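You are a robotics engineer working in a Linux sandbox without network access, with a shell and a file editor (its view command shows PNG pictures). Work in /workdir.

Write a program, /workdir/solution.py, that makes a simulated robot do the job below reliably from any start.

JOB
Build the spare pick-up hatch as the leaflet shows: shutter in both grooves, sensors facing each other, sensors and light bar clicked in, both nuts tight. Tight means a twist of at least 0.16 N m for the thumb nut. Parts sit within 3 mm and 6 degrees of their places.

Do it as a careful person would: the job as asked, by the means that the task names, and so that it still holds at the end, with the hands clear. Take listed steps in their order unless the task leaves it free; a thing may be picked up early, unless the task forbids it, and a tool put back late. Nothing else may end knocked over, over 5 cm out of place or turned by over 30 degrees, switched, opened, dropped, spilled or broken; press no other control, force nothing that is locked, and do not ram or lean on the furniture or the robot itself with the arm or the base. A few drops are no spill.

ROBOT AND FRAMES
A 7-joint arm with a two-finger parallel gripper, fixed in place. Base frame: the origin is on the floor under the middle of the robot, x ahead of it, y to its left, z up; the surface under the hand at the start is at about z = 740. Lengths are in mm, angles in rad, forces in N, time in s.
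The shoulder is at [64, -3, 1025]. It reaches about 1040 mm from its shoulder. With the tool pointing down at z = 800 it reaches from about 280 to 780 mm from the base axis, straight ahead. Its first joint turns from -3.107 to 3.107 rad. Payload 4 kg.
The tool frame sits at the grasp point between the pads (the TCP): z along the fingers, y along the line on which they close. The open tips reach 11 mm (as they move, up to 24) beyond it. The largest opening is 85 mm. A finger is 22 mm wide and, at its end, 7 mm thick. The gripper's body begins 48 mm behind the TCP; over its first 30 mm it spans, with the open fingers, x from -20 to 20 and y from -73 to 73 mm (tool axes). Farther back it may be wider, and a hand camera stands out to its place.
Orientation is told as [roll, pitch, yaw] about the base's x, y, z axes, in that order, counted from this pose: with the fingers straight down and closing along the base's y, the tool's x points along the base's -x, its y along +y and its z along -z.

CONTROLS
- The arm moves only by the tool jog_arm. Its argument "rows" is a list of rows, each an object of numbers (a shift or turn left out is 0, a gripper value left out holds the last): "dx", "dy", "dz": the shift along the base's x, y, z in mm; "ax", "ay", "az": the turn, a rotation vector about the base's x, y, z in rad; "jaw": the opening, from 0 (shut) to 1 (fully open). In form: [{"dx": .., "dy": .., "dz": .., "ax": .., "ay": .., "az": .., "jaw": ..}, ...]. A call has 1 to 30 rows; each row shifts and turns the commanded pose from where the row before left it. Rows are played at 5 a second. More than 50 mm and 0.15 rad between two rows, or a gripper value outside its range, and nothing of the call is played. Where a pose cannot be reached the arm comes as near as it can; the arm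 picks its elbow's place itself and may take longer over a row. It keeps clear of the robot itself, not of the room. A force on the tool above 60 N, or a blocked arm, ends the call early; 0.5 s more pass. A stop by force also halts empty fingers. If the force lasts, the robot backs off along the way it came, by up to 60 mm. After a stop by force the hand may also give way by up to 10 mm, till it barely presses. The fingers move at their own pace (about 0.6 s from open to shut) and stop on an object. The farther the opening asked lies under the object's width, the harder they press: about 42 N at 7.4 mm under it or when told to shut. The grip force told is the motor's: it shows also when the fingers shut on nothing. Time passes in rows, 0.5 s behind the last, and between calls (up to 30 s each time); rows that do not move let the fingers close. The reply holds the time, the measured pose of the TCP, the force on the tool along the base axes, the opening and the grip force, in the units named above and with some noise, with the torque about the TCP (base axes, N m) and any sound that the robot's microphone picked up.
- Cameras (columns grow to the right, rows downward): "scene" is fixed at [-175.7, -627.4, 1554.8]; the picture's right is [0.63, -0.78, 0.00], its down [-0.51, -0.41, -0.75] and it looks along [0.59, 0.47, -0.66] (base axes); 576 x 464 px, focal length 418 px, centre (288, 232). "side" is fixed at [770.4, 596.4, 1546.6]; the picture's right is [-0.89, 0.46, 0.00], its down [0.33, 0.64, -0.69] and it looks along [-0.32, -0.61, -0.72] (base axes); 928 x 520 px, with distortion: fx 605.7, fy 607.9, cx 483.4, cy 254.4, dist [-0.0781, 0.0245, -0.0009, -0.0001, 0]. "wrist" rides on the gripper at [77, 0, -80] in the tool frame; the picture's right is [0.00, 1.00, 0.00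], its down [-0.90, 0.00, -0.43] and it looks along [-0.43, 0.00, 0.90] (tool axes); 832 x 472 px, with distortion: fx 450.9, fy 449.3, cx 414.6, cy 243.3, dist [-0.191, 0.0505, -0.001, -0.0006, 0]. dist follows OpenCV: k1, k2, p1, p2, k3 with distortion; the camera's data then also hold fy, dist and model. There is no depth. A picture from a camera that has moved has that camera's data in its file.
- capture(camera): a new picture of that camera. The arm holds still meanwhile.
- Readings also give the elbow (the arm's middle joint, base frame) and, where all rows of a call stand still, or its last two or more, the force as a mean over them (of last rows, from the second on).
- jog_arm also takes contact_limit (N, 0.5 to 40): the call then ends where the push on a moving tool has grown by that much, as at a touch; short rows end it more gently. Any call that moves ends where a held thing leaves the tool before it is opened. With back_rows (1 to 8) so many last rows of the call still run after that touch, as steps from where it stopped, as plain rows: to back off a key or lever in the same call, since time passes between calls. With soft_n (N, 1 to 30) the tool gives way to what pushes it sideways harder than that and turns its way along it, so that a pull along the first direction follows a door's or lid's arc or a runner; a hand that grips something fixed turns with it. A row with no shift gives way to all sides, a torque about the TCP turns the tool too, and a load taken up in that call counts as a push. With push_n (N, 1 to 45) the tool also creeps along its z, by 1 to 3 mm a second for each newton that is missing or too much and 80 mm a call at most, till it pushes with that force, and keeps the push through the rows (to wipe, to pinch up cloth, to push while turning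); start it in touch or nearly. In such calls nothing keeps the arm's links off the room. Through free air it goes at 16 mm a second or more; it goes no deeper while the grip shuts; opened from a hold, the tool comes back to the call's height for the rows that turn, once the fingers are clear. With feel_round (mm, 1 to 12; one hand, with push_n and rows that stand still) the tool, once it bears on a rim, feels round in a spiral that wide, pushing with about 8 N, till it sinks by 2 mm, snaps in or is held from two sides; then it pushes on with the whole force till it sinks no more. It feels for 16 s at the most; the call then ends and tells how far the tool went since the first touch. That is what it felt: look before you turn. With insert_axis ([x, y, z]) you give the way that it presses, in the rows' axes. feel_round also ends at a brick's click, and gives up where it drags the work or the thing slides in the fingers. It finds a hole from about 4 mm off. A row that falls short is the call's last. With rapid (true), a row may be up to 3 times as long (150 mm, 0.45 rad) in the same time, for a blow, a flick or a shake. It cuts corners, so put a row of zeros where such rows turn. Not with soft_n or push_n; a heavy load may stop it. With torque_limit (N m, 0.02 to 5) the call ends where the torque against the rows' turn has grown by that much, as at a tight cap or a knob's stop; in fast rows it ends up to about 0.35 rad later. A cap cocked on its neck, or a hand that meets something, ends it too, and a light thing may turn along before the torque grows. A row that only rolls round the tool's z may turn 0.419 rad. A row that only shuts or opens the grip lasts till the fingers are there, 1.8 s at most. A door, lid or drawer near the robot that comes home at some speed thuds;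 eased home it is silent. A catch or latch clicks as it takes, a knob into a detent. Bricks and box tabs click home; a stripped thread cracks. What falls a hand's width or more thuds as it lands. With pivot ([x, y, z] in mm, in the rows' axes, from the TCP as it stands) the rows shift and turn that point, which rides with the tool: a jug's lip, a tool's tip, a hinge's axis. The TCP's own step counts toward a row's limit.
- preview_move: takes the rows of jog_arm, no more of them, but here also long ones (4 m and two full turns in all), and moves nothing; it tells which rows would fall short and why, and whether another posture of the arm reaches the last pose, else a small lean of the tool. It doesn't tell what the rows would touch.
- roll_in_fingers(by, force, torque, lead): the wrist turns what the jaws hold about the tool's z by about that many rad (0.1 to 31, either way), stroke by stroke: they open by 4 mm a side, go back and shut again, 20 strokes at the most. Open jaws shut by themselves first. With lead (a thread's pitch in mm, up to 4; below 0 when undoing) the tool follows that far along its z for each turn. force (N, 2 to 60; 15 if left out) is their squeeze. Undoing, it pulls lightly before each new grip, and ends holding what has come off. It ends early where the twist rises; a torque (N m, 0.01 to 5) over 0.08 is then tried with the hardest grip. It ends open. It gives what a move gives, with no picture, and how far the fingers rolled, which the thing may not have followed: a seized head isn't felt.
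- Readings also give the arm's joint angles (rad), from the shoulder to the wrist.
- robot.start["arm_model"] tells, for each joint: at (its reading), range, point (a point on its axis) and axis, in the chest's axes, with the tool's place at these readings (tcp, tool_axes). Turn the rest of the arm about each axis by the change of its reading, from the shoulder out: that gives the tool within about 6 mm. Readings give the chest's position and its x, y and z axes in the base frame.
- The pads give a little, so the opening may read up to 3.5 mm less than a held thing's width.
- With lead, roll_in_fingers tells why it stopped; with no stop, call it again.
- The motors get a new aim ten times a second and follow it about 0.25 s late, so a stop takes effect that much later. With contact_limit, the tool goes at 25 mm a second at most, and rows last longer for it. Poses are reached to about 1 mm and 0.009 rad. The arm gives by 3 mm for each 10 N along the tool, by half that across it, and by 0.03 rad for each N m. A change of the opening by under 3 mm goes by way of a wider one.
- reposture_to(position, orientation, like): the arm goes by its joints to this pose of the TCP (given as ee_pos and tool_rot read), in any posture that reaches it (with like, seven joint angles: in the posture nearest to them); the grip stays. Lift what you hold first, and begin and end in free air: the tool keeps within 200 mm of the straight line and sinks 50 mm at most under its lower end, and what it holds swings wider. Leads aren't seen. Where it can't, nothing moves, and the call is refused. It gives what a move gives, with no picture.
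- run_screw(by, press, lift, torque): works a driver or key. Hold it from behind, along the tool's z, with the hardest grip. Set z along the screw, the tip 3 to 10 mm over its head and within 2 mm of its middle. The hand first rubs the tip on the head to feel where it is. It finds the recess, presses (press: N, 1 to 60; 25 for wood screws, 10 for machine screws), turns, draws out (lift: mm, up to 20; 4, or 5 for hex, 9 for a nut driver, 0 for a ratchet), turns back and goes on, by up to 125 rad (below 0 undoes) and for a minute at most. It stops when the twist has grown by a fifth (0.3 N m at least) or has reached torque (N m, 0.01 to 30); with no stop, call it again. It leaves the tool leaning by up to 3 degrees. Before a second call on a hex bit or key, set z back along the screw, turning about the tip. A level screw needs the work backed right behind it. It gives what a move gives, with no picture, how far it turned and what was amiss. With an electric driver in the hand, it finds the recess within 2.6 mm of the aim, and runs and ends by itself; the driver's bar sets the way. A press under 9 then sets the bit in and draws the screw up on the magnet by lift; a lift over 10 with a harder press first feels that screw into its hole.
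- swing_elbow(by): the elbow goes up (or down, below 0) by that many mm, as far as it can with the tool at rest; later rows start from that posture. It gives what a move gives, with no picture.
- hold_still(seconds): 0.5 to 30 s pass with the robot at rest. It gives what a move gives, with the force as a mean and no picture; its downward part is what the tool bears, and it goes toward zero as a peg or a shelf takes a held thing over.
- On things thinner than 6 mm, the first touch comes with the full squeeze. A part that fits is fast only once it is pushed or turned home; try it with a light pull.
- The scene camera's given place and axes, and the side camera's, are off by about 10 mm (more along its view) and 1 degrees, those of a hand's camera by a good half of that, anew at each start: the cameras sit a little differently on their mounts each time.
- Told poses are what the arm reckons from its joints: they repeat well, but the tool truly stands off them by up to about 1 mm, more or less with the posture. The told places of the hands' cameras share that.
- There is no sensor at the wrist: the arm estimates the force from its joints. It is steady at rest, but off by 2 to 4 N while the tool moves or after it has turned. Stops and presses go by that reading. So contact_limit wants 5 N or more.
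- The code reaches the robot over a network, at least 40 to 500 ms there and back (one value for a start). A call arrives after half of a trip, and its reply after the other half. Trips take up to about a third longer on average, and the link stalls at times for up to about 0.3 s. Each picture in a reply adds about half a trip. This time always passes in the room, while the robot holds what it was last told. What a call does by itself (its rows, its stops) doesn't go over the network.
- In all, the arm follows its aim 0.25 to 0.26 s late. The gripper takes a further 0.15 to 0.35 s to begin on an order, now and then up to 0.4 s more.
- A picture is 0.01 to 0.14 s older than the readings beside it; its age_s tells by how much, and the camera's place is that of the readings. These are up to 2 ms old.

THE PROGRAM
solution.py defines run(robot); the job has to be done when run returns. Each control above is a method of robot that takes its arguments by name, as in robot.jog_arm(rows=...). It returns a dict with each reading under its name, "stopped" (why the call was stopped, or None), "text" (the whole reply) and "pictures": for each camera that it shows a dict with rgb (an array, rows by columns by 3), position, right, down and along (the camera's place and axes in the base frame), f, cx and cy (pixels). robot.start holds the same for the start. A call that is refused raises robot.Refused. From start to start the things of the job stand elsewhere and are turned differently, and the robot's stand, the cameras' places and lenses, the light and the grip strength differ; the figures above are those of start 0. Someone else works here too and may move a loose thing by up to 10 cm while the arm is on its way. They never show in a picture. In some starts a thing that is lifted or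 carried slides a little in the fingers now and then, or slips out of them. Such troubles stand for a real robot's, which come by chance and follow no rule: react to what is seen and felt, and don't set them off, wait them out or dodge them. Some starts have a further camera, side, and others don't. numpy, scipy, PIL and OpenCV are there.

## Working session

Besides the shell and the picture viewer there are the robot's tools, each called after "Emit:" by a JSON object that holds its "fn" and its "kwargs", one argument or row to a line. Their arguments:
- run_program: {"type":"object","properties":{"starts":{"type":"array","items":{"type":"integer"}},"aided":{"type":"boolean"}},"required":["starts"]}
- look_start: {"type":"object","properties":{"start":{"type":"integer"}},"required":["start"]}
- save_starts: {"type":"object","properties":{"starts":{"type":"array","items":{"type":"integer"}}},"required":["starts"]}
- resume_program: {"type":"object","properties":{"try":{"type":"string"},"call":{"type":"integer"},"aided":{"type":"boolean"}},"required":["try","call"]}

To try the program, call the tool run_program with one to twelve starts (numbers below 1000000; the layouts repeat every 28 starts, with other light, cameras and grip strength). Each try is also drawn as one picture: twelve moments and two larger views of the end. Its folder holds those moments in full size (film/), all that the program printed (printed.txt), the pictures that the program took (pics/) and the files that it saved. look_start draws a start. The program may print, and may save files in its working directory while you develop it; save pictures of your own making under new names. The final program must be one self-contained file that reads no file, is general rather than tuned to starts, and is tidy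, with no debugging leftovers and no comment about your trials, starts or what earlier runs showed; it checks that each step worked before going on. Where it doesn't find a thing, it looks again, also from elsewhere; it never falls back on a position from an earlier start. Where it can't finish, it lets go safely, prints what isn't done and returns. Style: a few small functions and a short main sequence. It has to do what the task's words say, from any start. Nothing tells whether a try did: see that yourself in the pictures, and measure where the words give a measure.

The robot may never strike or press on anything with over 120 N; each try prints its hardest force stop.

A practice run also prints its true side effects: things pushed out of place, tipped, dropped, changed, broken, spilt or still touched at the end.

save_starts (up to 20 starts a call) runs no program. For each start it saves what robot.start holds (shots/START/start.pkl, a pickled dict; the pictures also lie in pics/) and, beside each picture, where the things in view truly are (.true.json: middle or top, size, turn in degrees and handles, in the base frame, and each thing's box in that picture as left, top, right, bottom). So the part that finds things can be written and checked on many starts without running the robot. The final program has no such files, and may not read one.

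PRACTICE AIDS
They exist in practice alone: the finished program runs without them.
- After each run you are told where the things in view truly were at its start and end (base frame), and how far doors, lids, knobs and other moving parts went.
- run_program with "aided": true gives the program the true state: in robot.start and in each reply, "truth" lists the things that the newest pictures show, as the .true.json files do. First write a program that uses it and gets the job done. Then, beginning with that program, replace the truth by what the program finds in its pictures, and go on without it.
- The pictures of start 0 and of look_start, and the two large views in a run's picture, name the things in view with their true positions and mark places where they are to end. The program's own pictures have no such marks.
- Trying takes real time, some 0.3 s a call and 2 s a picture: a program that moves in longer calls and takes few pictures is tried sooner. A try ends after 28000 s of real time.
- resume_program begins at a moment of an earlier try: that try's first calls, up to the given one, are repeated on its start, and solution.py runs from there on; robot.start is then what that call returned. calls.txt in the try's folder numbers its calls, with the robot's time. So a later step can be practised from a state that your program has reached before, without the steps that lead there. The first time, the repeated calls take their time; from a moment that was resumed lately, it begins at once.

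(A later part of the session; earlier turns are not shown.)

```bash
cd /workdir; ls; wc -l src/*.py; cat src/a_geometry.py src/b_parts.py
```

```text
base0.py
cal0.pkl
cal9.pkl
cat.sh
dev.py
ds.py
last.sh
m0.py
m1.py
m2.py
m3.py
m4.py
m5.py
m6.py
m7.py
m8.py
m9.py
mont.py
o1.txt
o2.txt
pics
runs
shots
sol.py
solution.py
src
start0
t1.py
t2.py
t3.py
t4.py
t5.py
truth.py
tw.py
v
x1.py
x2.py
x3.py
x4.py
x_log.py
  160 src/a_geometry.py
   96 src/b_parts.py
  192 src/c_vision.py
  111 src/d_search.py
  137 src/e_arm.py
   58 src/f_plan.py
   97 src/g_bench.py
  851 total
"""Builds the spare pick-up hatch in the leaflet's order.

Parts are found by matching edge models to pictures of the wrist camera, which is
first calibrated on the sill and the fingers. Lengths are in mm, angles in rad.
A pose is a 4 x 4 matrix; a part's origin lies in the middle of its foot.
"""
from functools import lru_cache
from itertools import product

import cv2
import numpy as np
from numpy.linalg import inv, norm
from scipy.spatial import cKDTree
from scipy.spatial.transform import Rotation

PI = np.pi


class Failed(Exception):
    """A step could not be done."""


# ---------------------------------------------------------------- geometry

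def pose(shift=(0, 0, 0), turn=(0, 0, 0)):
    matrix = np.eye(4)
    matrix[:3, :3] = Rotation.from_rotvec(turn).as_matrix()
    matrix[:3, 3] = shift
    return matrix


def flat(x=0, y=0, z=0, yaw=0):
    return pose((x, y, z), (0, 0, yaw))


def raised(matrix, height):
    return flat(z=height) @ matrix


def turned(matrix, turn):
    """The pose turned about its own origin by a rotation vector in base axes."""
    result = pose(turn=turn) @ matrix
    result[:3, 3] = matrix[:3, 3]
    return result


def apply(matrix, points):
    return np.asarray(points, float) @ matrix[:3, :3].T + matrix[:3, 3]


def step_between(a, b):
    """Shift and rotation vector, in base axes, that lead from pose a to pose b."""
    return np.r_[b[:3, 3] - a[:3, 3], Rotation.from_matrix(b[:3, :3] @ a[:3, :3].T).as_rotvec()]


def wrap(angle):
    return (angle + PI) % (2 * PI) - PI


def box(x, y, z0, z1, at=(0, 0)):
    """Lowest and highest corner of a box with the half sizes x and y."""
    return [(at[0] - x, at[1] - y, z0), (at[0] + x, at[1] + y, z1)]


def walls(x, y, thick, z0, z1, at=(0, 0)):
    """Four boxes round an opening with the half sizes x and y."""
    half = thick / 2
    return [b for s in (-1, 1) for b in (
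        box(x + thick, half, z0, z1, (at[0], at[1] + s * (y + half))),
        box(half, y, z0, z1, (at[0] + s * (x + half), at[1])))]


def line(a, b, step=1.5):
    """Edge samples: a point and its tangent in each row."""
    a, b = np.array(a, float), np.array(b, float)
    count = max(1, round(norm(b - a) / step))
    share = (np.arange(count)[:, None] + 0.5) / count
    return np.c_[a + share * (b - a), np.tile((b - a) / norm(b - a), (count, 1))]


def ring(x, y, z, radius):
    a = np.linspace(0, 2 * PI, int(12 + 4 * radius), endpoint=False)
    return np.c_[x + radius * np.cos(a), y + radius * np.sin(a), z + 0 * a, -np.sin(a), np.cos(a), 0 * a]


def box_edges(boxes, step):
    ends = list(product((0, 1), repeat=3))
    pairs = [(a, b) for a in ends for b in ends if a < b and np.abs(np.subtract(a, b)).sum() == 1]
    return np.vstack([line(c[a, (0, 1, 2)], c[b, (0, 1, 2)], step) for c in boxes for a, b in pairs])


def depth_outside(points, boxes):
    """Distance of each point from the nearest box, below zero inside of one."""
    gap = np.maximum(boxes[:, 0] - points[:, None], points[:, None] - boxes[:, 1])
    return (norm(np.maximum(gap, 0), axis=2) + np.minimum(gap.max(axis=2), 0)).min(axis=1)


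def hidden(points, eye, boxes):
    """Which points lie behind one of the boxes, seen from the eye."""
    ray = (eye - points + 1e-9)[:, None]
    a, b = (boxes[:, 0] - points[:, None]) / ray, (boxes[:, 1] - points[:, None]) / ray
    enter, leave = np.minimum(a, b).max(axis=2), np.maximum(a, b).min(axis=2)
    return ((leave > enter) & (leave > 0) & (enter < 1)).any(axis=1)


class Shape:
    """A solid of boxes and upright posts (x, y, radius, z0, z1), with marks drawn on it.

    Rough boxes only bound the thing: their edges are not looked for in pictures.
    """

    def __init__(self, boxes=(), posts=(), marks=(), rough=(), bevel=0.3, step=2.0):
        self.posts = posts
        plain = np.array(boxes, float).reshape(-1, 2, 3)
        self.boxes = np.array([*plain, *rough, *(box(r, r, z0, z1, (x, y)) for x, y, r, z0, z1 in posts)], float)
        cores = [box(0.7 * r, 0.7 * r, z0, z1 - 1, (x, y)) for x, y, r, z0, z1 in posts]
        self.cover = np.array([*(plain + np.array([[1], [-1]]) * (bevel + 0.1)), *cores], float).reshape(-1, 2, 3)
        self.skin = box_edges(self.boxes, 4.0)[:, :3]
        self.low, self.high = self.boxes[:, 0].min(axis=0), self.boxes[:, 1].max(axis=0)
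        ridges, self.creases = self.corners(plain, bevel, step) if len(plain) else (np.zeros((0, 6)),) * 2
        self.edges = np.vstack([ridges, *marks])

    @staticmethod
    def corners(boxes, bevel, step):
        """The convex edges, drawn in by their bevel, and the concave ones."""
        edges = box_edges(boxes, step)
        u, v = np.roll(edges[:, 3:], 1, axis=1), np.roll(edges[:, 3:], 2, axis=1)
        sides = np.array([a * u + b * v for a, b in product((-1, 1), repeat=2)])
        solid = np.array([depth_outside(edges[:, :3] + 0.02 * side, boxes) < 0 for side in sides])
        ridges = edges.copy()
        ridges[:, :3] += bevel * (sides * solid[..., None]).sum(axis=0)
        return ridges[solid.sum(axis=0) == 1], edges[solid.sum(axis=0) == 3]

    def outline(self, eye):
        """The edges together with the posts' flanks as the eye sees them."""
        edges = [self.edges]
        for x, y, radius, z0, z1 in self.posts:
            aside = np.array([eye[1] - y, x - eye[0]])
            for dx, dy in np.outer((radius, -radius), aside / norm(aside)):
                edges.append(line((x + dx, y + dy, z0 + 2), (x + dx, y + dy, z1 - 2), 2.0))
        return np.vstack(edges)


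class Thing:
    """A shape at a pose; `seat` is its place in the sill's frame once it is built in."""

    def __init__(self, shape, at, kind=None):
        self.shape, self.pose, self.kind, self.seat = shape, at, kind, None


def distance(a, b, enough=40.0):
    """Room between two things, up to `enough`; below zero where they overlap."""
    for one, other in ((a, b), (b, a)):
        points = apply(inv(other.pose) @ one.pose, one.shape.skin)
        points = points[((points > other.shape.low - enough) & (points < other.shape.high + enough)).all(axis=1)]
        if len(points):
            enough = min(enough, depth_outside(points, other.shape.boxes).min())
    return enough


# ---------------------------------------------------------------- parts and hand

def tip_reach(gap):
    """How far the fingertips reach beyond the TCP at this opening."""
    return np.sqrt(57.7 ** 2 - (gap / 2 - 5.1) ** 2) - 33.0


def finger_boxes(gap, margin=0.0):
    tip, half = tip_reach(gap), gap / 2
    boxes = [b for s in (-1, 1) for b in (
        box(11, 3.75, tip - 38, tip, (0, s * (half + 3.75))),
        box(8, 7.5, tip - 38, tip - 7, (0, s * (half + 7.5))),
        box(15, 16, tip - 62, tip - 36, (0, s * (half + 16))))]
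    return np.array(boxes) + np.array([[-margin], [margin]])


@lru_cache(maxsize=None)
def hand_shape(gap):
    """Fingers, their links, the gripper's body, the camera and the wrist, in the tool's frame."""
    links = [box(14, 14, -50, tip_reach(gap) - 52, (0, s * (gap / 4 + 33))) for s in (-1, 1)]
    body = [box(20, max(63, gap / 2 + 31), -95, -48), box(38, 42, -250, -95), box(50, 55, -360, -250),
            box(13, 16, -120, -84, (-42, 0)), box(19, 16, -118, -83, (79, 0)), box(13, 6, -128, -104, (49, 0)),
            box(25, 50, -168, -138, (55, 0))]
    return Shape(rough=[*finger_boxes(gap), *links, *body])


def pad_edges():
    """Edges of the fully open pads, in the tool's frame."""
    return np.vstack([line((x0, s * y0, z0), (x1, s * y1, z1)) for s in (-1, 1) for x0, y0, z0, x1, y1, z1 in (
        (-11.08, 42.6, -17, -11.08, 42.6, 4), (-5, 42.6, 11, 5, 42.6, 11), (10, 44, 8.87, 10, 48.5, 8.87),
        (11, 44.03, -24, 11, 44.03, 4), (11, 49.1, -24, 11, 49.1, 4), (11, 44.6, -26.6, 11, 48.6, -26.6))])


PLATE, BAY_Y, ROD_X, ROD_Y, ROD_TOP = 12.0, -18.0, 143.0, 65.0, 197.0
SIDES = (-1, 1)
PEGS = [(s * 92, BAY_Y + t * 35) for s in SIDES for t in SIDES]
SILL = Shape(
    [box(158, 85, 0, PLATE), *walls(61.1, 29, 3.35, PLATE, 15.8, (0, BAY_Y)),
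     *(b for s in SIDES for b in walls(11.2, 9.2, 4.1, PLATE, 18.9, (s * 130, BAY_Y))),
     *(box(11.2, 1.8, PLATE, 20, (s * 140.8, ROD_Y + t * 15.1)) for s in SIDES for t in SIDES)],
    posts=[(x, y, 2.9, PLATE, 23) for x, y in PEGS] + [(s * ROD_X, ROD_Y, 2.9, PLATE, ROD_TOP) for s in SIDES],
    marks=[ring(x, y, 23, 1.75) for x, y in PEGS] + [ring(s * ROD_X, ROD_Y, ROD_TOP, 1.9) for s in SIDES], step=2.5)
GRID = Shape([box(60, 3, 0, 12, (0, s * 25)) for s in SIDES] + [box(2.7, 22, 8, 12, (11.46 * i, 0)) for i in range(-5, 6)])
RAIL = Shape([box(50, 8, 0, 15)], marks=[ring(s * 35, 0, 15, 3.7) for s in SIDES], step=1.5)
ARROW = [(7.8, 0, 32), (-6.3, 5, 32), (-6.3, -5, 32)]
SENSOR = Shape([box(11, 9, 0, 32)], marks=[line(ARROW[i], ARROW[i - 1], 1.0)[1:-1] for i in range(3)], step=1.0)
GUIDE = Shape([box(8.5, 12, 0, 160, (-4.5, 0))] + [box(4.5, 4.5, 0, 160, (8.5, s * 7.5)) for s in SIDES],
              marks=[ring(-3, 0, 160, 3.7)], step=1.5)
PANE = Shape([box(135, 2, 0, 150), box(120, 5, 138, 152)])
HEAD = Shape([box(155, 13, 0, 18), *walls(91, 8, 3.5, 18, 23)], marks=[ring(s * ROD_X, 0, 18, 3.7) for s in SIDES])
NUT = Shape(posts=[(0, 0, 11.9, 0, 12)], marks=[ring(0, 0, 12, 11.2), ring(0, 0, 12, 3.7)])
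LIGHT = Shape([box(90, 7, 0, 9), box(86.5, 6, 9, 17)])
BOARD = Shape([box(125, 55, 0, 12)], step=3.0)
SHEET = pose((0, -96.5, 0), (1.1, 0, 0))
LEAFLET = Shape(rough=[box(210, 96.5 - 5.6 * i, 22.1 * i, 22.1 * (i + 1), (0, 5.6 * i)) for i in range(12)],
                marks=[line(*apply(SHEET, [(u0, w0, 0), (u1, w1, 0)]), 3.0) for u0, w0, u1, w1 in (
                    (-210, 2.5, 210, 2.5), (-200, 100, 200, 100), (62, 13, 190, 13), (62, 84, 190, 84),
                    (-210, 2.5, -210, 200), (210, 2.5, 210, 200), (62, 13, 62, 84), (190, 13, 190, 84))])


class Kind:
    """A kind of thing: how it is told apart, where it is gripped, where it belongs and how it goes in.

    red: whether its top is reddish. twins: wrong poses that look much like the right one.
    foot: height of what it stands on at first. tips: height of the fingertips over its foot.
    offset: how far off its middle it is held, so that the camera sees an end of it.
    entry: its height over the seat where it first meets its counterpart.
    seats: for each piece, the poses in the sill's frame that are equally right.
    """

    def __init__(self, name, shape, tips=0, entry=0, seats=(), **traits):
        self.name, self.shape, self.tips, self.entry, self.seats = name, shape, tips, entry, seats
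        self.red, self.twins, self.foot, self.offset, self.turns, self.clicks = None, (), 0, 0, (0, PI), False
        vars(self).update(traits)


def either_way(x, y, z, yaw=0):
    return [flat(x, y, z, yaw), flat(x, y, z, yaw + PI)]


EIGHTHS = np.arange(8) * PI / 4
BASE = Kind('sill', SILL, tips=PLATE + 2)
FIXTURES = [Kind('parts board', BOARD, red=True), Kind('leaflet', LEAFLET)]
PARTS = [
    Kind('bay grid', GRID, 5.5, 4, [either_way(0, BAY_Y, PLATE)], twins=[flat(s * 11.5) for s in SIDES]),
    Kind('cup rail', RAIL, 4, 11, [either_way(s * 92, BAY_Y, PLATE, PI / 2) for s in SIDES]),
    Kind('sender', SENSOR, 12, 7, [[flat(-130, BAY_Y, PLATE)]], red=True, twins=[flat(yaw=PI)], clicks=True),
    Kind('receiver', SENSOR, 12, 7, [[flat(130, BAY_Y, PLATE, PI)]], red=False, twins=[flat(yaw=PI)], clicks=True),
    Kind('door guide', GUIDE, 130, 185, [[flat(s * 140, ROD_Y, PLATE, (s > 0) * PI)] for s in SIDES],
         foot=12, turns=EIGHTHS[::2]),
    Kind('shutter', PANE, 132, 160, [either_way(0, ROD_Y, PLATE)], foot=12, offset=55),
    Kind('head bar', HEAD, 3, 25, [either_way(0, ROD_Y, 172)], offset=25),
    Kind('thumb nut', NUT, 2.5, 7, [[flat(s * ROD_X, ROD_Y, 190, a) for a in EIGHTHS] for s in SIDES], turns=EIGHTHS),
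    Kind('light bar', LIGHT, 7, 5, [either_way(0, ROD_Y, 190)], offset=20, clicks=True)]
```

```bash
cd /workdir; cat src/c_vision.py src/d_search.py
```

```text
# ---------------------------------------------------------------- pictures

TOLD_MOUNT = pose((77, 0, -80), (0, -0.4445, 0)) @ flat(yaw=PI / 2)


class View:
    """A wrist picture with the tool's pose and the fingers' gap at that moment."""
    mount = TOLD_MOUNT

    def __init__(self, picture, gap):
        told = np.eye(4)
        told[:3, :3] = Rotation.from_matrix(np.c_[picture['right'], picture['down'], picture['along']]).as_matrix()
        told[:3, 3] = picture['position']
        self.tool, self.gap = told @ inv(TOLD_MOUNT), gap
        self.focal = np.array([picture['f'], picture.get('fy', picture['f'])])
        self.centre = np.array([picture['cx'], picture['cy']])
        self.dist = picture.get('dist', np.zeros(5))
        self.image = cv2.GaussianBlur(np.float32(picture['rgb']), (0, 0), 0.6)
        self.grain = float(np.median(norm(self.image[:, 2:] - self.image[:, :-2], axis=2))) + 0.5

    @property
    def camera(self):
        return self.tool @ View.mount

    def lens(self, points):
        """Pixels of points that are given in the camera's axes."""
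        depth = np.maximum(points[..., 2], 1.0)
        x, y = points[..., 0] / depth, points[..., 1] / depth
        k1, k2, p1, p2, k3 = self.dist
        r = x * x + y * y
        gain = 1 + r * (k1 + r * (k2 + r * k3))
        bent = np.stack([x * gain + 2 * p1 * x * y + p2 * (r + 2 * x * x),
                         y * gain + 2 * p2 * x * y + p1 * (r + 2 * y * y)], axis=-1)
        return np.clip(bent * self.focal + self.centre, -9999, 9999)

    def pixels(self, points):
        return self.lens(apply(inv(self.camera), points))

    def shows(self, pixels, margin=5):
        size = np.array(self.image.shape[1::-1])
        return ((pixels > margin) & (pixels < size - 1 - margin)).all(axis=-1)

    def sample(self, pixels):
        pixels = np.float32(pixels)
        return cv2.remap(self.image, pixels[..., 0], pixels[..., 1], cv2.INTER_LINEAR, borderMode=cv2.BORDER_REPLICATE)

    def trace(self, at, edges):
        """Pixels and pixel normals of the edges of a thing at the given pose."""
        to_camera = inv(self.camera) @ at
        pixels = self.lens(apply(to_camera, edges[:, :3]))
        along = self.lens(apply(to_camera, edges[:, :3] + 0.1 * edges[:, 3:])) - pixels
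        return pixels, along[:, ::-1] * (1, -1) / (norm(along, axis=1, keepdims=True) + 1e-9)

    def unhidden(self, at, points, others):
        """Which points of a thing lie in the picture, behind neither the fingers nor other things."""
        points = apply(at, points)
        free = self.shows(self.pixels(points))
        for frame, boxes in [(self.tool, finger_boxes(self.gap, 0.7))] + [(o.pose, o.shape.boxes) for o in others]:
            back = inv(frame)
            free[free] = ~hidden(apply(back, points[free]), apply(back, self.camera[:3, 3]), boxes)
        return free

    def clear_edges(self, thing, others, aloft=False):
        """The thing's edges that are in sight and have no second edge close beside them."""
        shape, eye = thing.shape, apply(inv(thing.pose), self.camera[:3, 3])
        outline = shape.outline(eye)
        edges = np.vstack([outline, shape.creases])
        height = edges[:, :3] @ thing.pose[2, :3]
        usable = (np.arange(len(edges)) < len(outline)) & (aloft | (height > height.min() + 1))
        seen = self.unhidden(thing.pose, edges[:, :3], others) & ~hidden(edges[:, :3], eye, shape.cover)
        edges, usable = edges[seen], usable[seen]
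        pixels, normals = self.trace(thing.pose, edges)
        i, j = cKDTree(pixels.reshape(-1, 2)).query_pairs(7, output_type='ndarray').T
        apart = np.abs(((pixels[i] - pixels[j]) * normals[i]).sum(axis=1))
        twins = (np.abs((normals[i] * normals[j]).sum(axis=1)) > 0.97) & (apart > 1.0) & (apart < 3.0)
        usable[i[twins]] = usable[j[twins]] = False
        return edges[usable]

    def nearest_edges(self, pixels, normals, reach):
        """Offset along the normal to the best step in colour near each pixel, and trust in it."""
        if not len(pixels):
            return np.zeros(0), np.zeros(0)
        ticks = np.arange(-reach - 1, reach + 1.1, 0.5)
        across = pixels[:, None] + ticks[:, None] * normals[:, None]
        along = (normals[:, ::-1] * (1, -1))[:, None]
        profile = np.mean([self.sample(across + k * along) for k in (-2, -1, 0, 1, 2)], axis=0)
        slope = norm(profile[:, 2:] - profile[:, :-2], axis=2)
        left, middle, right, ticks = slope[:, :-2], slope[:, 1:-1], slope[:, 2:], ticks[2:-2]
        merit = np.sqrt(middle) * np.exp(-0.5 * (ticks / reach) ** 2) * ((middle >= left) & (middle >= right))
        best = np.arange(len(pixels)), merit.argmax(axis=1)
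        shift = (left - right)[best] / np.minimum((left + right - 2 * middle)[best], -1e-6)
        trust = np.clip(middle[best] / self.grain - 0.7, 0, 1) * (merit[best] > 0)
        return ticks[best[1]] + 0.25 * np.clip(shift, -1, 1), trust


class Match:
    """Edges of a model paired with the edges that one view shows near them."""

    def __init__(self, view, at, edges, reach):
        self.view, self.points, self.lengthwise = view, edges[:, :3], np.abs(edges[:, 3]) > 0.7
        pixels, self.normals = view.trace(at, edges)
        offset, self.trust = view.nearest_edges(pixels, self.normals, reach)
        self.found, self.scale = pixels + offset[:, None] * self.normals, max(0.5, reach / 4)

    def misses(self, local):
        return ((self.view.lens(local) - self.found) * self.normals).sum(axis=1)

    def equations(self, at):
        """Weighted misses, with their slopes by the thing's and by the camera's six freedoms."""
        to_camera = inv(self.view.camera) @ at
        local = apply(to_camera, self.points)
        miss = self.misses(local)
        slope = np.stack([(self.misses(local + 0.01 * axis) - miss) / 0.01 for axis in np.eye(3)], axis=1)
        own = slope @ to_camera[:3, :3]
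        weight = 0.5 * np.sqrt(self.trust / (1 + (miss / self.scale) ** 2))[:, None]
        return (weight[:, 0] * miss, weight * np.c_[own, np.cross(self.points, own)],
                -weight * np.c_[slope, np.cross(local, slope)])

    def hits(self, at):
        miss = self.misses(apply(inv(self.view.camera) @ at, self.points))
        return self.trust * (np.abs(miss) < 1.2)


def balanced(lengthwise):
    """Weights that give a long thing's few cross edges their say."""
    weights = np.where(lengthwise, lengthwise.sum(), (~lengthwise).sum()) ** -0.6
    return weights / max(weights.sum(), 1e-9)


def least_step(misses, slopes, gone, spread):
    """Gauss-Newton step under a prior with the given spread, of which `gone` is used up."""
    stiff = 1 / np.maximum(spread, 1e-7) ** 2
    return -np.linalg.solve(slopes.T @ slopes + np.diag(stiff), slopes.T @ misses + stiff * gone)


def fit(thing, views, spread, others=(), reaches=(6, 4, 2, 2), aloft=False):
    """Moves the thing onto its edges in the views; returns the share of its edges that were met."""
    gone = np.zeros(6)
    for reach in reaches:
        matches = [Match(v, thing.pose, v.clear_edges(thing, others, aloft), reach) for v in views]
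        for _ in range(3):
            misses, slopes, _ = map(np.concatenate, zip(*(m.equations(thing.pose) for m in matches)))
            step = least_step(misses, slopes, gone, np.array(spread))
            thing.pose, gone = thing.pose @ pose(step[:3], step[3:]), gone + step
    hits = np.concatenate([m.hits(thing.pose) for m in matches])
    weights = balanced(np.concatenate([m.lengthwise for m in matches]))
    return hits @ weights * min(1, len(hits) / 25)


def match_pads(view):
    """First guess of the camera's mount, from where the open pads lie in the picture."""
    edges = pad_edges()
    grey = cv2.GaussianBlur(view.image.mean(axis=2), (0, 0), 1.5)
    slope = np.dstack([cv2.Sobel(grey, -1, 1, 0), cv2.Sobel(grey, -1, 0, 1)])
    normals = view.trace(view.tool, edges)[1]
    shifts = np.mgrid[-11:11.1:0.7, -11:11.1:0.7, -16:16.1:1.3].reshape(3, -1).T
    local, found = apply(inv(TOLD_MOUNT), edges[:, :3]), []
    for roll in (-0.02, 0, 0.02):
        at = np.float32(view.lens(apply(flat(yaw=-roll), local - shifts[:, None])))
        across = (cv2.remap(slope, at[..., 0], at[..., 1], cv2.INTER_LINEAR) * normals).sum(axis=2)
        score = np.sqrt(np.abs(across)).mean(axis=1)
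        found.append((score.max(), TOLD_MOUNT @ flat(*shifts[score.argmax()], roll)))
    return max(found, key=lambda f: f[0])[1]


def calibrate(views, sill=None, reaches=(5, 3, 2, 2)):
    """Fits the camera's mount to the open pads and, if given, to the sill as seen from all views."""
    count = 12 + 6 * len(views)
    spread = np.r_[[6] * 3, [0.01] * 3, [10, 10, 5, 0.002, 0.002, 0.1], ([0.4] * 3 + [0.001] * 3) * len(views)]
    gone = np.zeros(count)
    for reach in reaches:
        pads = [Match(v, v.tool, pad_edges(), reach) for v in views]
        sills = [Match(v, sill.pose, v.clear_edges(sill, ()), reach) for v in views if sill]
        for _ in range(3):
            misses, slopes = [], []
            for match in pads:
                miss, _, by_camera = match.equations(match.view.tool)
                misses.append(miss)
                slopes.append(np.pad(by_camera, ((0, 0), (0, count - 6))))
            for i, match in enumerate(sills):
                own = slice(12 + 6 * i, 18 + 6 * i)
                miss, by_sill, by_camera = match.equations(sill.pose @ pose(*np.split(gone[own], 2)))
                misses.append(0.6 * miss)
                slopes.append(0.6 * np.pad(np.c_[by_camera, by_sill], ((0, 0), (0, count - 12))))
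                slopes[-1][:, own] = 0.6 * by_sill
            step = least_step(np.concatenate(misses), np.vstack(slopes), gone, spread)
            View.mount, gone = View.mount @ pose(step[:3], step[3:6]), gone + step
            if sill:
                sill.pose = sill.pose @ pose(step[6:9], step[9:12])
    return np.concatenate([m.hits(m.view.tool) for m in pads]).mean()


# ---------------------------------------------------------------- search

CELL = 1.5
ON_TABLE = np.array([5, 5, 0.3, 0.001, 0.001, 0.1])


def hand_mask(view):
    """A picture that is 1 wherever the fingers do not cover the view."""
    mask = np.ones(view.image.shape[:2], np.float32)
    for low, high in hand_shape(round(view.gap)).boxes[:8]:
        corners = view.pixels(apply(view.tool, list(product(*zip(low - 2, high + 2)))))
        cv2.fillConvexPoly(mask, cv2.convexHull(np.int32(corners)), 0)
    return mask


class Survey:
    """Views of a patch of the table, searched for things by the level edges on their tops."""

    def __init__(self, views, table, low, high):
        self.views, self.table, self.low, self.fields = views, table, np.array(low), {}
        self.size = np.int32(np.ceil((high - self.low) / CELL / 8))

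    def field(self, height):
        """The edges' directions (as doubled angles) on a level plane, as a mean over the views."""
        if height not in self.fields:
            x, y = np.meshgrid(*(self.low[i] + CELL * (8 * np.arange(self.size[i]) + 3.5) for i in (0, 1)))
            total, count = 0, 0
            for view in self.views:
                pixels = np.float32(view.pixels(np.dstack([x, y, 0 * x + self.table + height])))
                pixels = cv2.resize(pixels, None, fx=8, fy=8)
                seen = cv2.erode(cv2.remap(hand_mask(view), pixels, None, cv2.INTER_NEAREST), None)[..., None]
                image = cv2.remap(np.log(view.image + 10), pixels, None, cv2.INTER_LINEAR)
                gx, gy = cv2.Sobel(image, -1, 1, 0), cv2.Sobel(image, -1, 0, 1)
                xx, yy, xy = (cv2.transform(a * b, np.ones((1, 3))) for a, b in ((gx, gx), (gy, gy), (gx, gy)))
                total = total + np.dstack([yy - xx, -2 * xy]) * (seen / (xx + yy + 0.25)[..., None])
                count = count + seen
            self.fields[height] = total / (count + 0.3)
        return self.fields[height]

    def peaks(self, shape, rest, count=14):
        """The poses at which the shape, lying in the rest pose, fits the edges best, with their scores."""
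        layers = top_layers(shape, rest)
        spots = np.vstack(list(layers.values()))[:, :2]
        radius = norm(spots, axis=1).max()
        period = PI if cKDTree(spots).query(-spots)[0].max() < 2 else 2 * PI
        shrink = 1 if radius < 60 else 2 if radius < 200 else 4
        cell, fields = CELL * shrink, {}
        for height in layers:
            small = cv2.resize(self.field(height), None, fx=1 / shrink, fy=1 / shrink, interpolation=cv2.INTER_AREA)
            fields[height] = cv2.GaussianBlur(small, (0, 0), 0.6)
        best, best_yaw = -1, 0
        for yaw in np.arange(0, period, min(0.17, 1.8 * cell / radius)):
            score = sum(cv2.matchTemplate(*padded(fields[height], edges, yaw, cell), cv2.TM_CCORR)
                        for height, edges in layers.items())
            best, best_yaw = np.maximum(score, best), np.where(score > best, yaw, best_yaw)
        rows, columns = np.nonzero(best == cv2.dilate(best, np.ones((7, 7))))
        order = np.argsort(-best[rows, columns])[:count]
        corner = self.low + (cell - CELL) / 2
        return [(best[r, c], flat(*(corner + cell * np.array([c, r])), self.table, best_yaw[r, c]) @ rest)
                for r, c in zip(rows[order], columns[order])]

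    def find(self, kind, known):
        """The best match of this kind that the known things do not account for, or None."""
        matches = []
        for score, at in self.peaks(kind.shape, flat(z=kind.foot)):
            thing = Thing(kind.shape, at, kind)
            if any(overlap(thing, other) for other in known):
                continue
            views = [view for view in self.views if view.shows(view.pixels(apply(at, kind.shape.edges[:, :3]))).any()]
            support = fit(thing, views, ON_TABLE, known, (5, 3, 2)) if views else 0
            if support > 0.6 and kind.red in (None, is_red(thing, views)):
                matches.append((score * support ** 2, thing))
        merit, thing = max(matches, key=lambda match: match[0], default=(0, None))
        return thing if merit > 0.1 else None


def overlap(a, b):
    middle = apply(inv(b.pose) @ a.pose, [(a.shape.low + a.shape.high) / 2])
    return depth_outside(middle, b.shape.boxes)[0] < 3 or distance(a, b, 1) < -3


def is_red(thing, views):
    low, high = thing.shape.low, thing.shape.high
    top = apply(thing.pose, [(x * high[0], y * high[1], high[2]) for x, y in product((-0.8, -0.4, 0.4, 0.8), (-0.75, 0.75))])
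    colours = np.vstack([view.sample(view.pixels(top)[None])[0, view.shows(view.pixels(top))] for view in views])
    return len(colours) > 0 and np.median(colours[:, 0] / (colours[:, 1:].mean(axis=1) + 10)) > 1.27


def top_layers(shape, rest):
    """Level edges that are seen from above, by height: x, y, direction and weight in each row."""
    edges = shape.edges[~hidden(shape.edges[:, :3], apply(inv(rest), (0, 0, 1e6)), shape.cover)]
    points, along = apply(rest, edges[:, :3]), edges[:, 3:] @ rest[:3, :3].T
    level = (np.abs(along[:, 2]) < 0.1) & (points[:, 2] > apply(rest, shape.skin)[:, 2].min() + 1)
    heights = np.where(level, np.round(points[:, 2] / 3) * 3, -1)
    levels, counts = np.unique(heights[level], return_counts=True)
    levels = levels[counts > 0.08 * counts.sum()]
    used = np.isin(heights, levels)
    rows = np.c_[points[used, :2], np.arctan2(along[used, 1], along[used, 0]), balanced(np.abs(along[used, 0]) > 0.7)]
    return {height: rows[heights[used] == height] for height in levels}


def padded(field, edges, yaw, cell):
    """The field with a rim, and the template of the edges turned by yaw."""
    spots = np.int32(np.round(edges[:, :2] @ flat(yaw=yaw)[:2, :2].T / cell))
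    x, y = np.abs(spots).max(axis=0)
    template = np.zeros((2 * y + 1, 2 * x + 1, 2), np.float32)
    doubled = 2 * (edges[:, 2] + yaw)
    np.add.at(template, (spots[:, 1] + y, spots[:, 0] + x), edges[:, 3:] * np.c_[np.cos(doubled), np.sin(doubled)])
    return cv2.copyMakeBorder(field, y, y, x, x, cv2.BORDER_CONSTANT), template
```

```bash
cd /workdir; cat src/e_arm.py src/f_plan.py src/g_bench.py
```

```text
# ---------------------------------------------------------------- arm

SHOULDER = np.array([60.0, 0.0, 1025.0])
UPPER_ARM, FOREARM, HAND = 420.8, 314.4, 309.5
NEAREST, FARTHEST = 255.0, 727.0
DOWN = np.diag([-1.0, 1.0, -1.0, 1.0])
OUTWARD = flat(yaw=PI) @ DOWN
UP = np.array([0.0, 0.0, 1.0])


def wrist_state(tool):
    """The wrist's distance from the shoulder, its bend and its twist, with the elbow up."""
    axis, to_wrist = tool[:3, 2], tool[:3, 3] - HAND * tool[:3, 2] - SHOULDER
    span = norm(to_wrist)
    ahead = to_wrist / span
    above = (UP - ahead * ahead[2]) / norm(UP - ahead * ahead[2])
    droop = np.arccos(np.clip((FOREARM ** 2 + span ** 2 - UPPER_ARM ** 2) / (2 * FOREARM * span), -1, 1))
    forearm = ahead * np.cos(droop) - above * np.sin(droop)
    level = forearm - axis * (forearm @ axis)
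    return span, np.arccos(forearm @ axis), np.arctan2(level @ tool[:3, 1], level @ tool[:3, 0])


def in_reach(tool, twist_limit=2.8):
    span, bend, twist = wrist_state(tool)
    return NEAREST <= span <= FARTHEST and 0.15 < bend <= 1.98 and abs(twist) <= twist_limit


def leaned_into_reach(tool):
    """The pose, with the tool leaning about the TCP by as little as the arm's reach asks for."""
    for _ in range(150):
        span, bend, _ = wrist_state(tool)
        if NEAREST <= span <= FARTHEST and bend <= 1.98:
            break
        axis = np.cross(tool[:3, 2], tool[:3, 3] - SHOULDER)
        tool = turned(tool, axis / norm(axis) * (-0.008 if span < NEAREST else 0.008))
    return tool


def to_polar(tool):
    """Radius, bearing, height, twist and lean (two values) of a tool pose, as seen from the shoulder."""
    x, y, _ = tool[:3, 3] - SHOULDER
    bearing = np.arctan2(y, x)
    local = flat(yaw=-bearing) @ tool
    axis = np.cross(-UP, local[:3, 2])
    lean = axis * np.arccos(np.clip(-local[2, 2], -1, 1)) / (norm(axis) + 1e-12)
    upright, joint = pose(turn=-lean) @ local, wrist_state(tool)[2]
    twist = joint + wrap(np.arctan2(upright[1, 0], upright[0, 0]) - joint)
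    return np.array([np.hypot(x, y), bearing, tool[2, 3], twist, lean[0], lean[1]])


def from_polar(radius, bearing, height, twist=0.0, lean_x=0.0, lean_y=0.0):
    return flat(*SHOULDER[:2], 0, bearing) @ pose((radius, 0, height), (lean_x, lean_y, 0)) @ flat(yaw=twist) @ OUTWARD


def eased(count):
    return (1 - np.cos(np.linspace(0, PI, int(count) + 1)[1:])) / 2


def straight(a, b, pace=28.0):
    """Poses along the straight line from a to b, about `pace` mm apart."""
    step = step_between(a, b)
    count = np.ceil(max(norm(step[:3]) / pace, norm(step[3:]) / 0.085, 1))
    return [turned(pose(share * step[:3]) @ a, share * step[3:]) for share in eased(count)]


def swing(a, b):
    """Poses round the shoulder from polar place a to b, on which the wrist keeps off its end stop."""
    step = b - a
    length = norm([step[0], step[1] * max(a[0], b[0]), step[2]])
    count = np.ceil(max(length / 28, (abs(step[1] + step[3]) + norm(step[4:])) / 0.085, 1))
    return [leaned_into_reach(from_polar(*(a + share * step))) for share in eased(count)]


class Arm:
    """The robot, with its measured pose, its commanded pose (aim) and the fingers' gap."""

    def __init__(self, robot):
        self.robot, self.offsets = robot, []
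        self.note(robot.start, anew=True)

    def note(self, reply, anew=False):
        self.reply, self.gap = reply, reply['finger_gap']
        self.pose = pose(reply['ee_pos'], Rotation.from_euler('xyz', reply['tool_rot']).as_rotvec()) @ DOWN
        if self.offsets:
            self.pose[:3, 3] += np.median(self.offsets, axis=0)
        if anew or reply['stopped']:
            self.aim = self.pose
        return reply

    def look(self):
        view = View(self.robot.capture(camera='wrist')['pictures']['wrist'], self.gap)
        self.offsets.append(view.tool[:3, 3] - self.reply['ee_pos'])
        self.pose = view.tool
        return view

    def play(self, poses, **options):
        """Runs through the poses; returns why it stopped early, or None."""
        rows = []
        for goal in poses:
            step = step_between(self.aim, goal)
            count = int(np.ceil(max(norm(step[:3]) / 49, norm(step[3:]) / 0.148, 1)))
            rows += [dict(zip(('dx', 'dy', 'dz', 'ax', 'ay', 'az'), map(float, step / count)))] * count
            self.aim = goal
        for first in range(0, len(rows), 30):
            if self.note(self.robot.jog_arm(rows=rows[first:first + 30], **options))['stopped']:
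                return self.reply['stopped']
        return None

    def glide(self, poses):
        """Moves through free air. Half of the miss at the end is made up for in the next move."""
        stopped = self.play(poses)
        miss = step_between(self.aim, self.pose)
        if stopped or norm(miss[:3]) > 8 or norm(miss[3:]) > 0.05:
            self.aim = self.pose
            raise Failed('the arm did not get where it was sent')
        self.aim = turned(pose(miss[:3] / 2) @ self.aim, miss[3:] / 2)

    def move(self, goal, pace=28.0):
        self.glide(straight(self.aim, goal, pace))

    def feel_to(self, goal, force, pace=1.5):
        """Moves straight on until the goal or a touch; returns whether it touched."""
        step = step_between(self.aim, goal)
        shares = np.linspace(0, 1, int(norm(step[:3]) / pace) + 2)[1:]
        return bool(self.play([turned(pose(s * step[:3]) @ self.aim, s * step[3:]) for s in shares], contact_limit=force))

    def open_to(self, gap):
        self.note(self.robot.jog_arm(rows=[{'jaw': float(np.clip(gap / 85, 0, 1))}, {}]))

    def unwind(self, goal):
        """Goes to the pose by the joints, into the plain elbow-up posture."""
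        _, bearing, _, twist, _, _ = to_polar(goal)
        angles = Rotation.from_matrix((goal @ DOWN)[:3, :3]).as_euler('xyz')
        self.note(self.robot.reposture_to(position=goal[:3, 3].tolist(), orientation=angles.tolist(),
                                          like=[float(bearing), 0.3, 0, 1.5, 0, 1.3, float(twist)]), anew=True)


# ---------------------------------------------------------------- planning

def room(tool, gap, things, enough=40.0):
    hand = Thing(hand_shape(round(gap)), tool)
    return min([enough] + [distance(hand, thing, enough) for thing in things])


def room_to_rise(tool, gap, things):
    """Room round the hand at this pose and, less a growing margin, on its way up from there."""
    return min(room(leaned_into_reach(raised(tool, height)), gap, things, 12 + margin) - margin
               for height, margin in ((0, 0), (15, 0), (40, 2), (80, 5), (130, 8), (190, 8)))


class Grip:
    """A way to hold a part; `tool` is the tool's pose in the part's frame."""

    def __init__(self, kind, turn, offset, pitch=0.0, roll=0.0, spare=24):
        size = kind.shape.high - kind.shape.low
        self.width = size[1] if abs(np.cos(turn)) > 0.5 else size[0]
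        self.opening = min(85, self.width + spare)
        bite = min(16, (size[2] - kind.tips) / 2)
        tool = flat(yaw=turn) @ pose((offset, 0, 0), (roll, pitch, 0)) @ OUTWARD @ flat(z=bite - tip_reach(self.width))
        lowest = min(apply(tool, hand_shape(round(gap)).skin)[:, 2].min() for gap in (self.width, self.opening))
        self.tool = raised(tool, (2.0 if roll else kind.tips) - lowest)
        self.pitch, self.roll = pitch, roll


def reachable(tool, rise):
    return in_reach(tool) and in_reach(raised(tool, rise))


def grips_by_cost(kind, offsets, pitches, rolls=(0,)):
    """(cost, arguments of a Grip), the plainest grips first."""
    options = product(kind.turns, offsets, np.radians(pitches), np.radians(rolls), (24, 12))
    return sorted((30 * abs(pitch) + 100 * abs(roll) + abs(offset - kind.offset) / 10 + (24 - spare) / 4,
                   (turn, offset, pitch, roll, spare)) for turn, offset, pitch, roll, spare in options)


def plan_grip(part, things, goals, options):
    """The best grip with which the part can be taken and put at one of the goals, and that goal."""
    best, others = (np.inf, None, None), [thing for thing in things if thing is not part]
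    for cost, arguments in options:
        if cost > best[0]:
            break
        grip = Grip(part.kind, *arguments)
        take = part.pose @ grip.tool
        targets = [goal for goal in goals if reachable(goal @ grip.tool, part.kind.entry + 12)]
        if not targets or not reachable(take, 35):
            continue
        at_take = room_to_rise(take, grip.opening, others)
        for goal in targets if at_take > 1.5 else ():
            put = goal @ grip.tool
            total = cost + 24 / at_take - 2 + max(abs(wrist_state(tool)[2]) for tool in (take, put)) ** 2 / 4
            if total < best[0] and room_to_rise(put, grip.width + 9, others) > 1.5:
                best = total, grip, goal
    return best[1:]


# ---------------------------------------------------------------- handling

ON_TABLE = np.array([5, 5, 0.3, 0.001, 0.001, 0.1])


class Bench:
    """The arm, the things on the table, and the part in the hand with its pose there (hold)."""

    def __init__(self, robot):
        self.arm, self.things = Arm(robot), []
        self.sill = self.held = self.hold = None

    def others(self, thing):
        return [other for other in self.things if other is not thing]

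    def is_clear(self, tool, margin=24):
        things = self.others(self.held)
        load = [Thing(self.held.shape, tool @ self.hold)] if self.held else []
        return room(tool, self.arm.gap, things, margin) >= margin and all(
            distance(part, thing, margin) >= margin for part in load for thing in things)

    def travel(self, goal):
        """Rises as far as needed, swings over the things, and comes down on the goal."""
        start, end = to_polar(self.arm.aim), to_polar(goal)
        for height in np.arange(max(start[2], end[2]), 1300, 20):
            up, over = (np.r_[place[:2], height, place[3:]] for place in (start, end))
            if all(map(self.is_clear, [leaned_into_reach(from_polar(*up)), *swing(up, over)])):
                return self.arm.glide(swing(start, up) + swing(up, over) + swing(over, end))
        raise Failed('no free way')

    def look(self):
        view = self.arm.look()
        if self.held:
            self.held.pose = view.tool @ self.hold
        return view

    def refit(self, thing, view, spread=ON_TABLE, reaches=(8, 5, 3, 2)):
        support = fit(thing, [view], spread, self.others(thing), reaches, aloft=thing is self.held)
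        for part in self.things:
            if thing is self.sill and part.seat is not None:
                part.pose = thing.pose @ part.seat
        return support

    def refit_held(self, view):
        """Measures how the part has slid and turned between the pads."""
        across = np.abs(self.hold[1, :3]) > 0.7
        spread = np.r_[np.where(across, 0.3, 3), np.where(across, 0.05, 0.004)]
        support = self.refit(self.held, view, spread, (10, 6, 3, 2))
        self.hold = inv(view.tool) @ self.held.pose
        return support

    def take(self, part, grip):
        arm = self.arm
        arm.open_to(grip.opening)
        self.travel(leaned_into_reach(raised(part.pose @ grip.tool, 60)))
        self.refit(part, self.look())
        goal = part.pose @ grip.tool
        arm.move(raised(goal, 25))
        if arm.feel_to(goal, 10, 4):
            raise Failed('the fingers met something')
        arm.open_to(0)
        if abs(arm.gap - grip.width + 1) > 4:
            raise Failed('missed')
        hold = inv(arm.pose) @ part.pose
        self.held, self.hold = part, centred(hold, grip)
        arm.move(raised(goal, 35), 10)
        self.refit_held(self.look())

    def line_up(self, seat, height):
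        """Brings the held part to that height over its seat, by what the camera shows of both."""
        for _ in range(3):
            view = self.look()
            self.refit_held(view)
            self.refit(self.sill, view)
            goal = raised(self.sill.pose @ seat, height) @ inv(self.hold)
            miss = step_between(view.tool, goal)
            self.arm.move(goal, 4)
            if norm(miss[:2]) < 3 and norm(miss[3:]) < 0.02:
                break

    def height_over(self, seat):
        return (inv(self.sill.pose @ seat) @ self.arm.pose @ self.hold)[2, 3]

    def release(self):
        self.held.pose = self.arm.pose @ self.hold
        self.held = None
        self.arm.open_to(self.arm.gap + 11)
        self.arm.move(leaned_into_reach(raised(self.arm.pose, 50)), 10)


def centred(hold, grip):
    """The part's pose in the hand once the pads have squared and centred it."""
    planned = inv(grip.tool)
    shift = (hold[:3, 3] - planned[:3, 3]) * (1, 0, 1)
    return flat(*shift) @ planned
```

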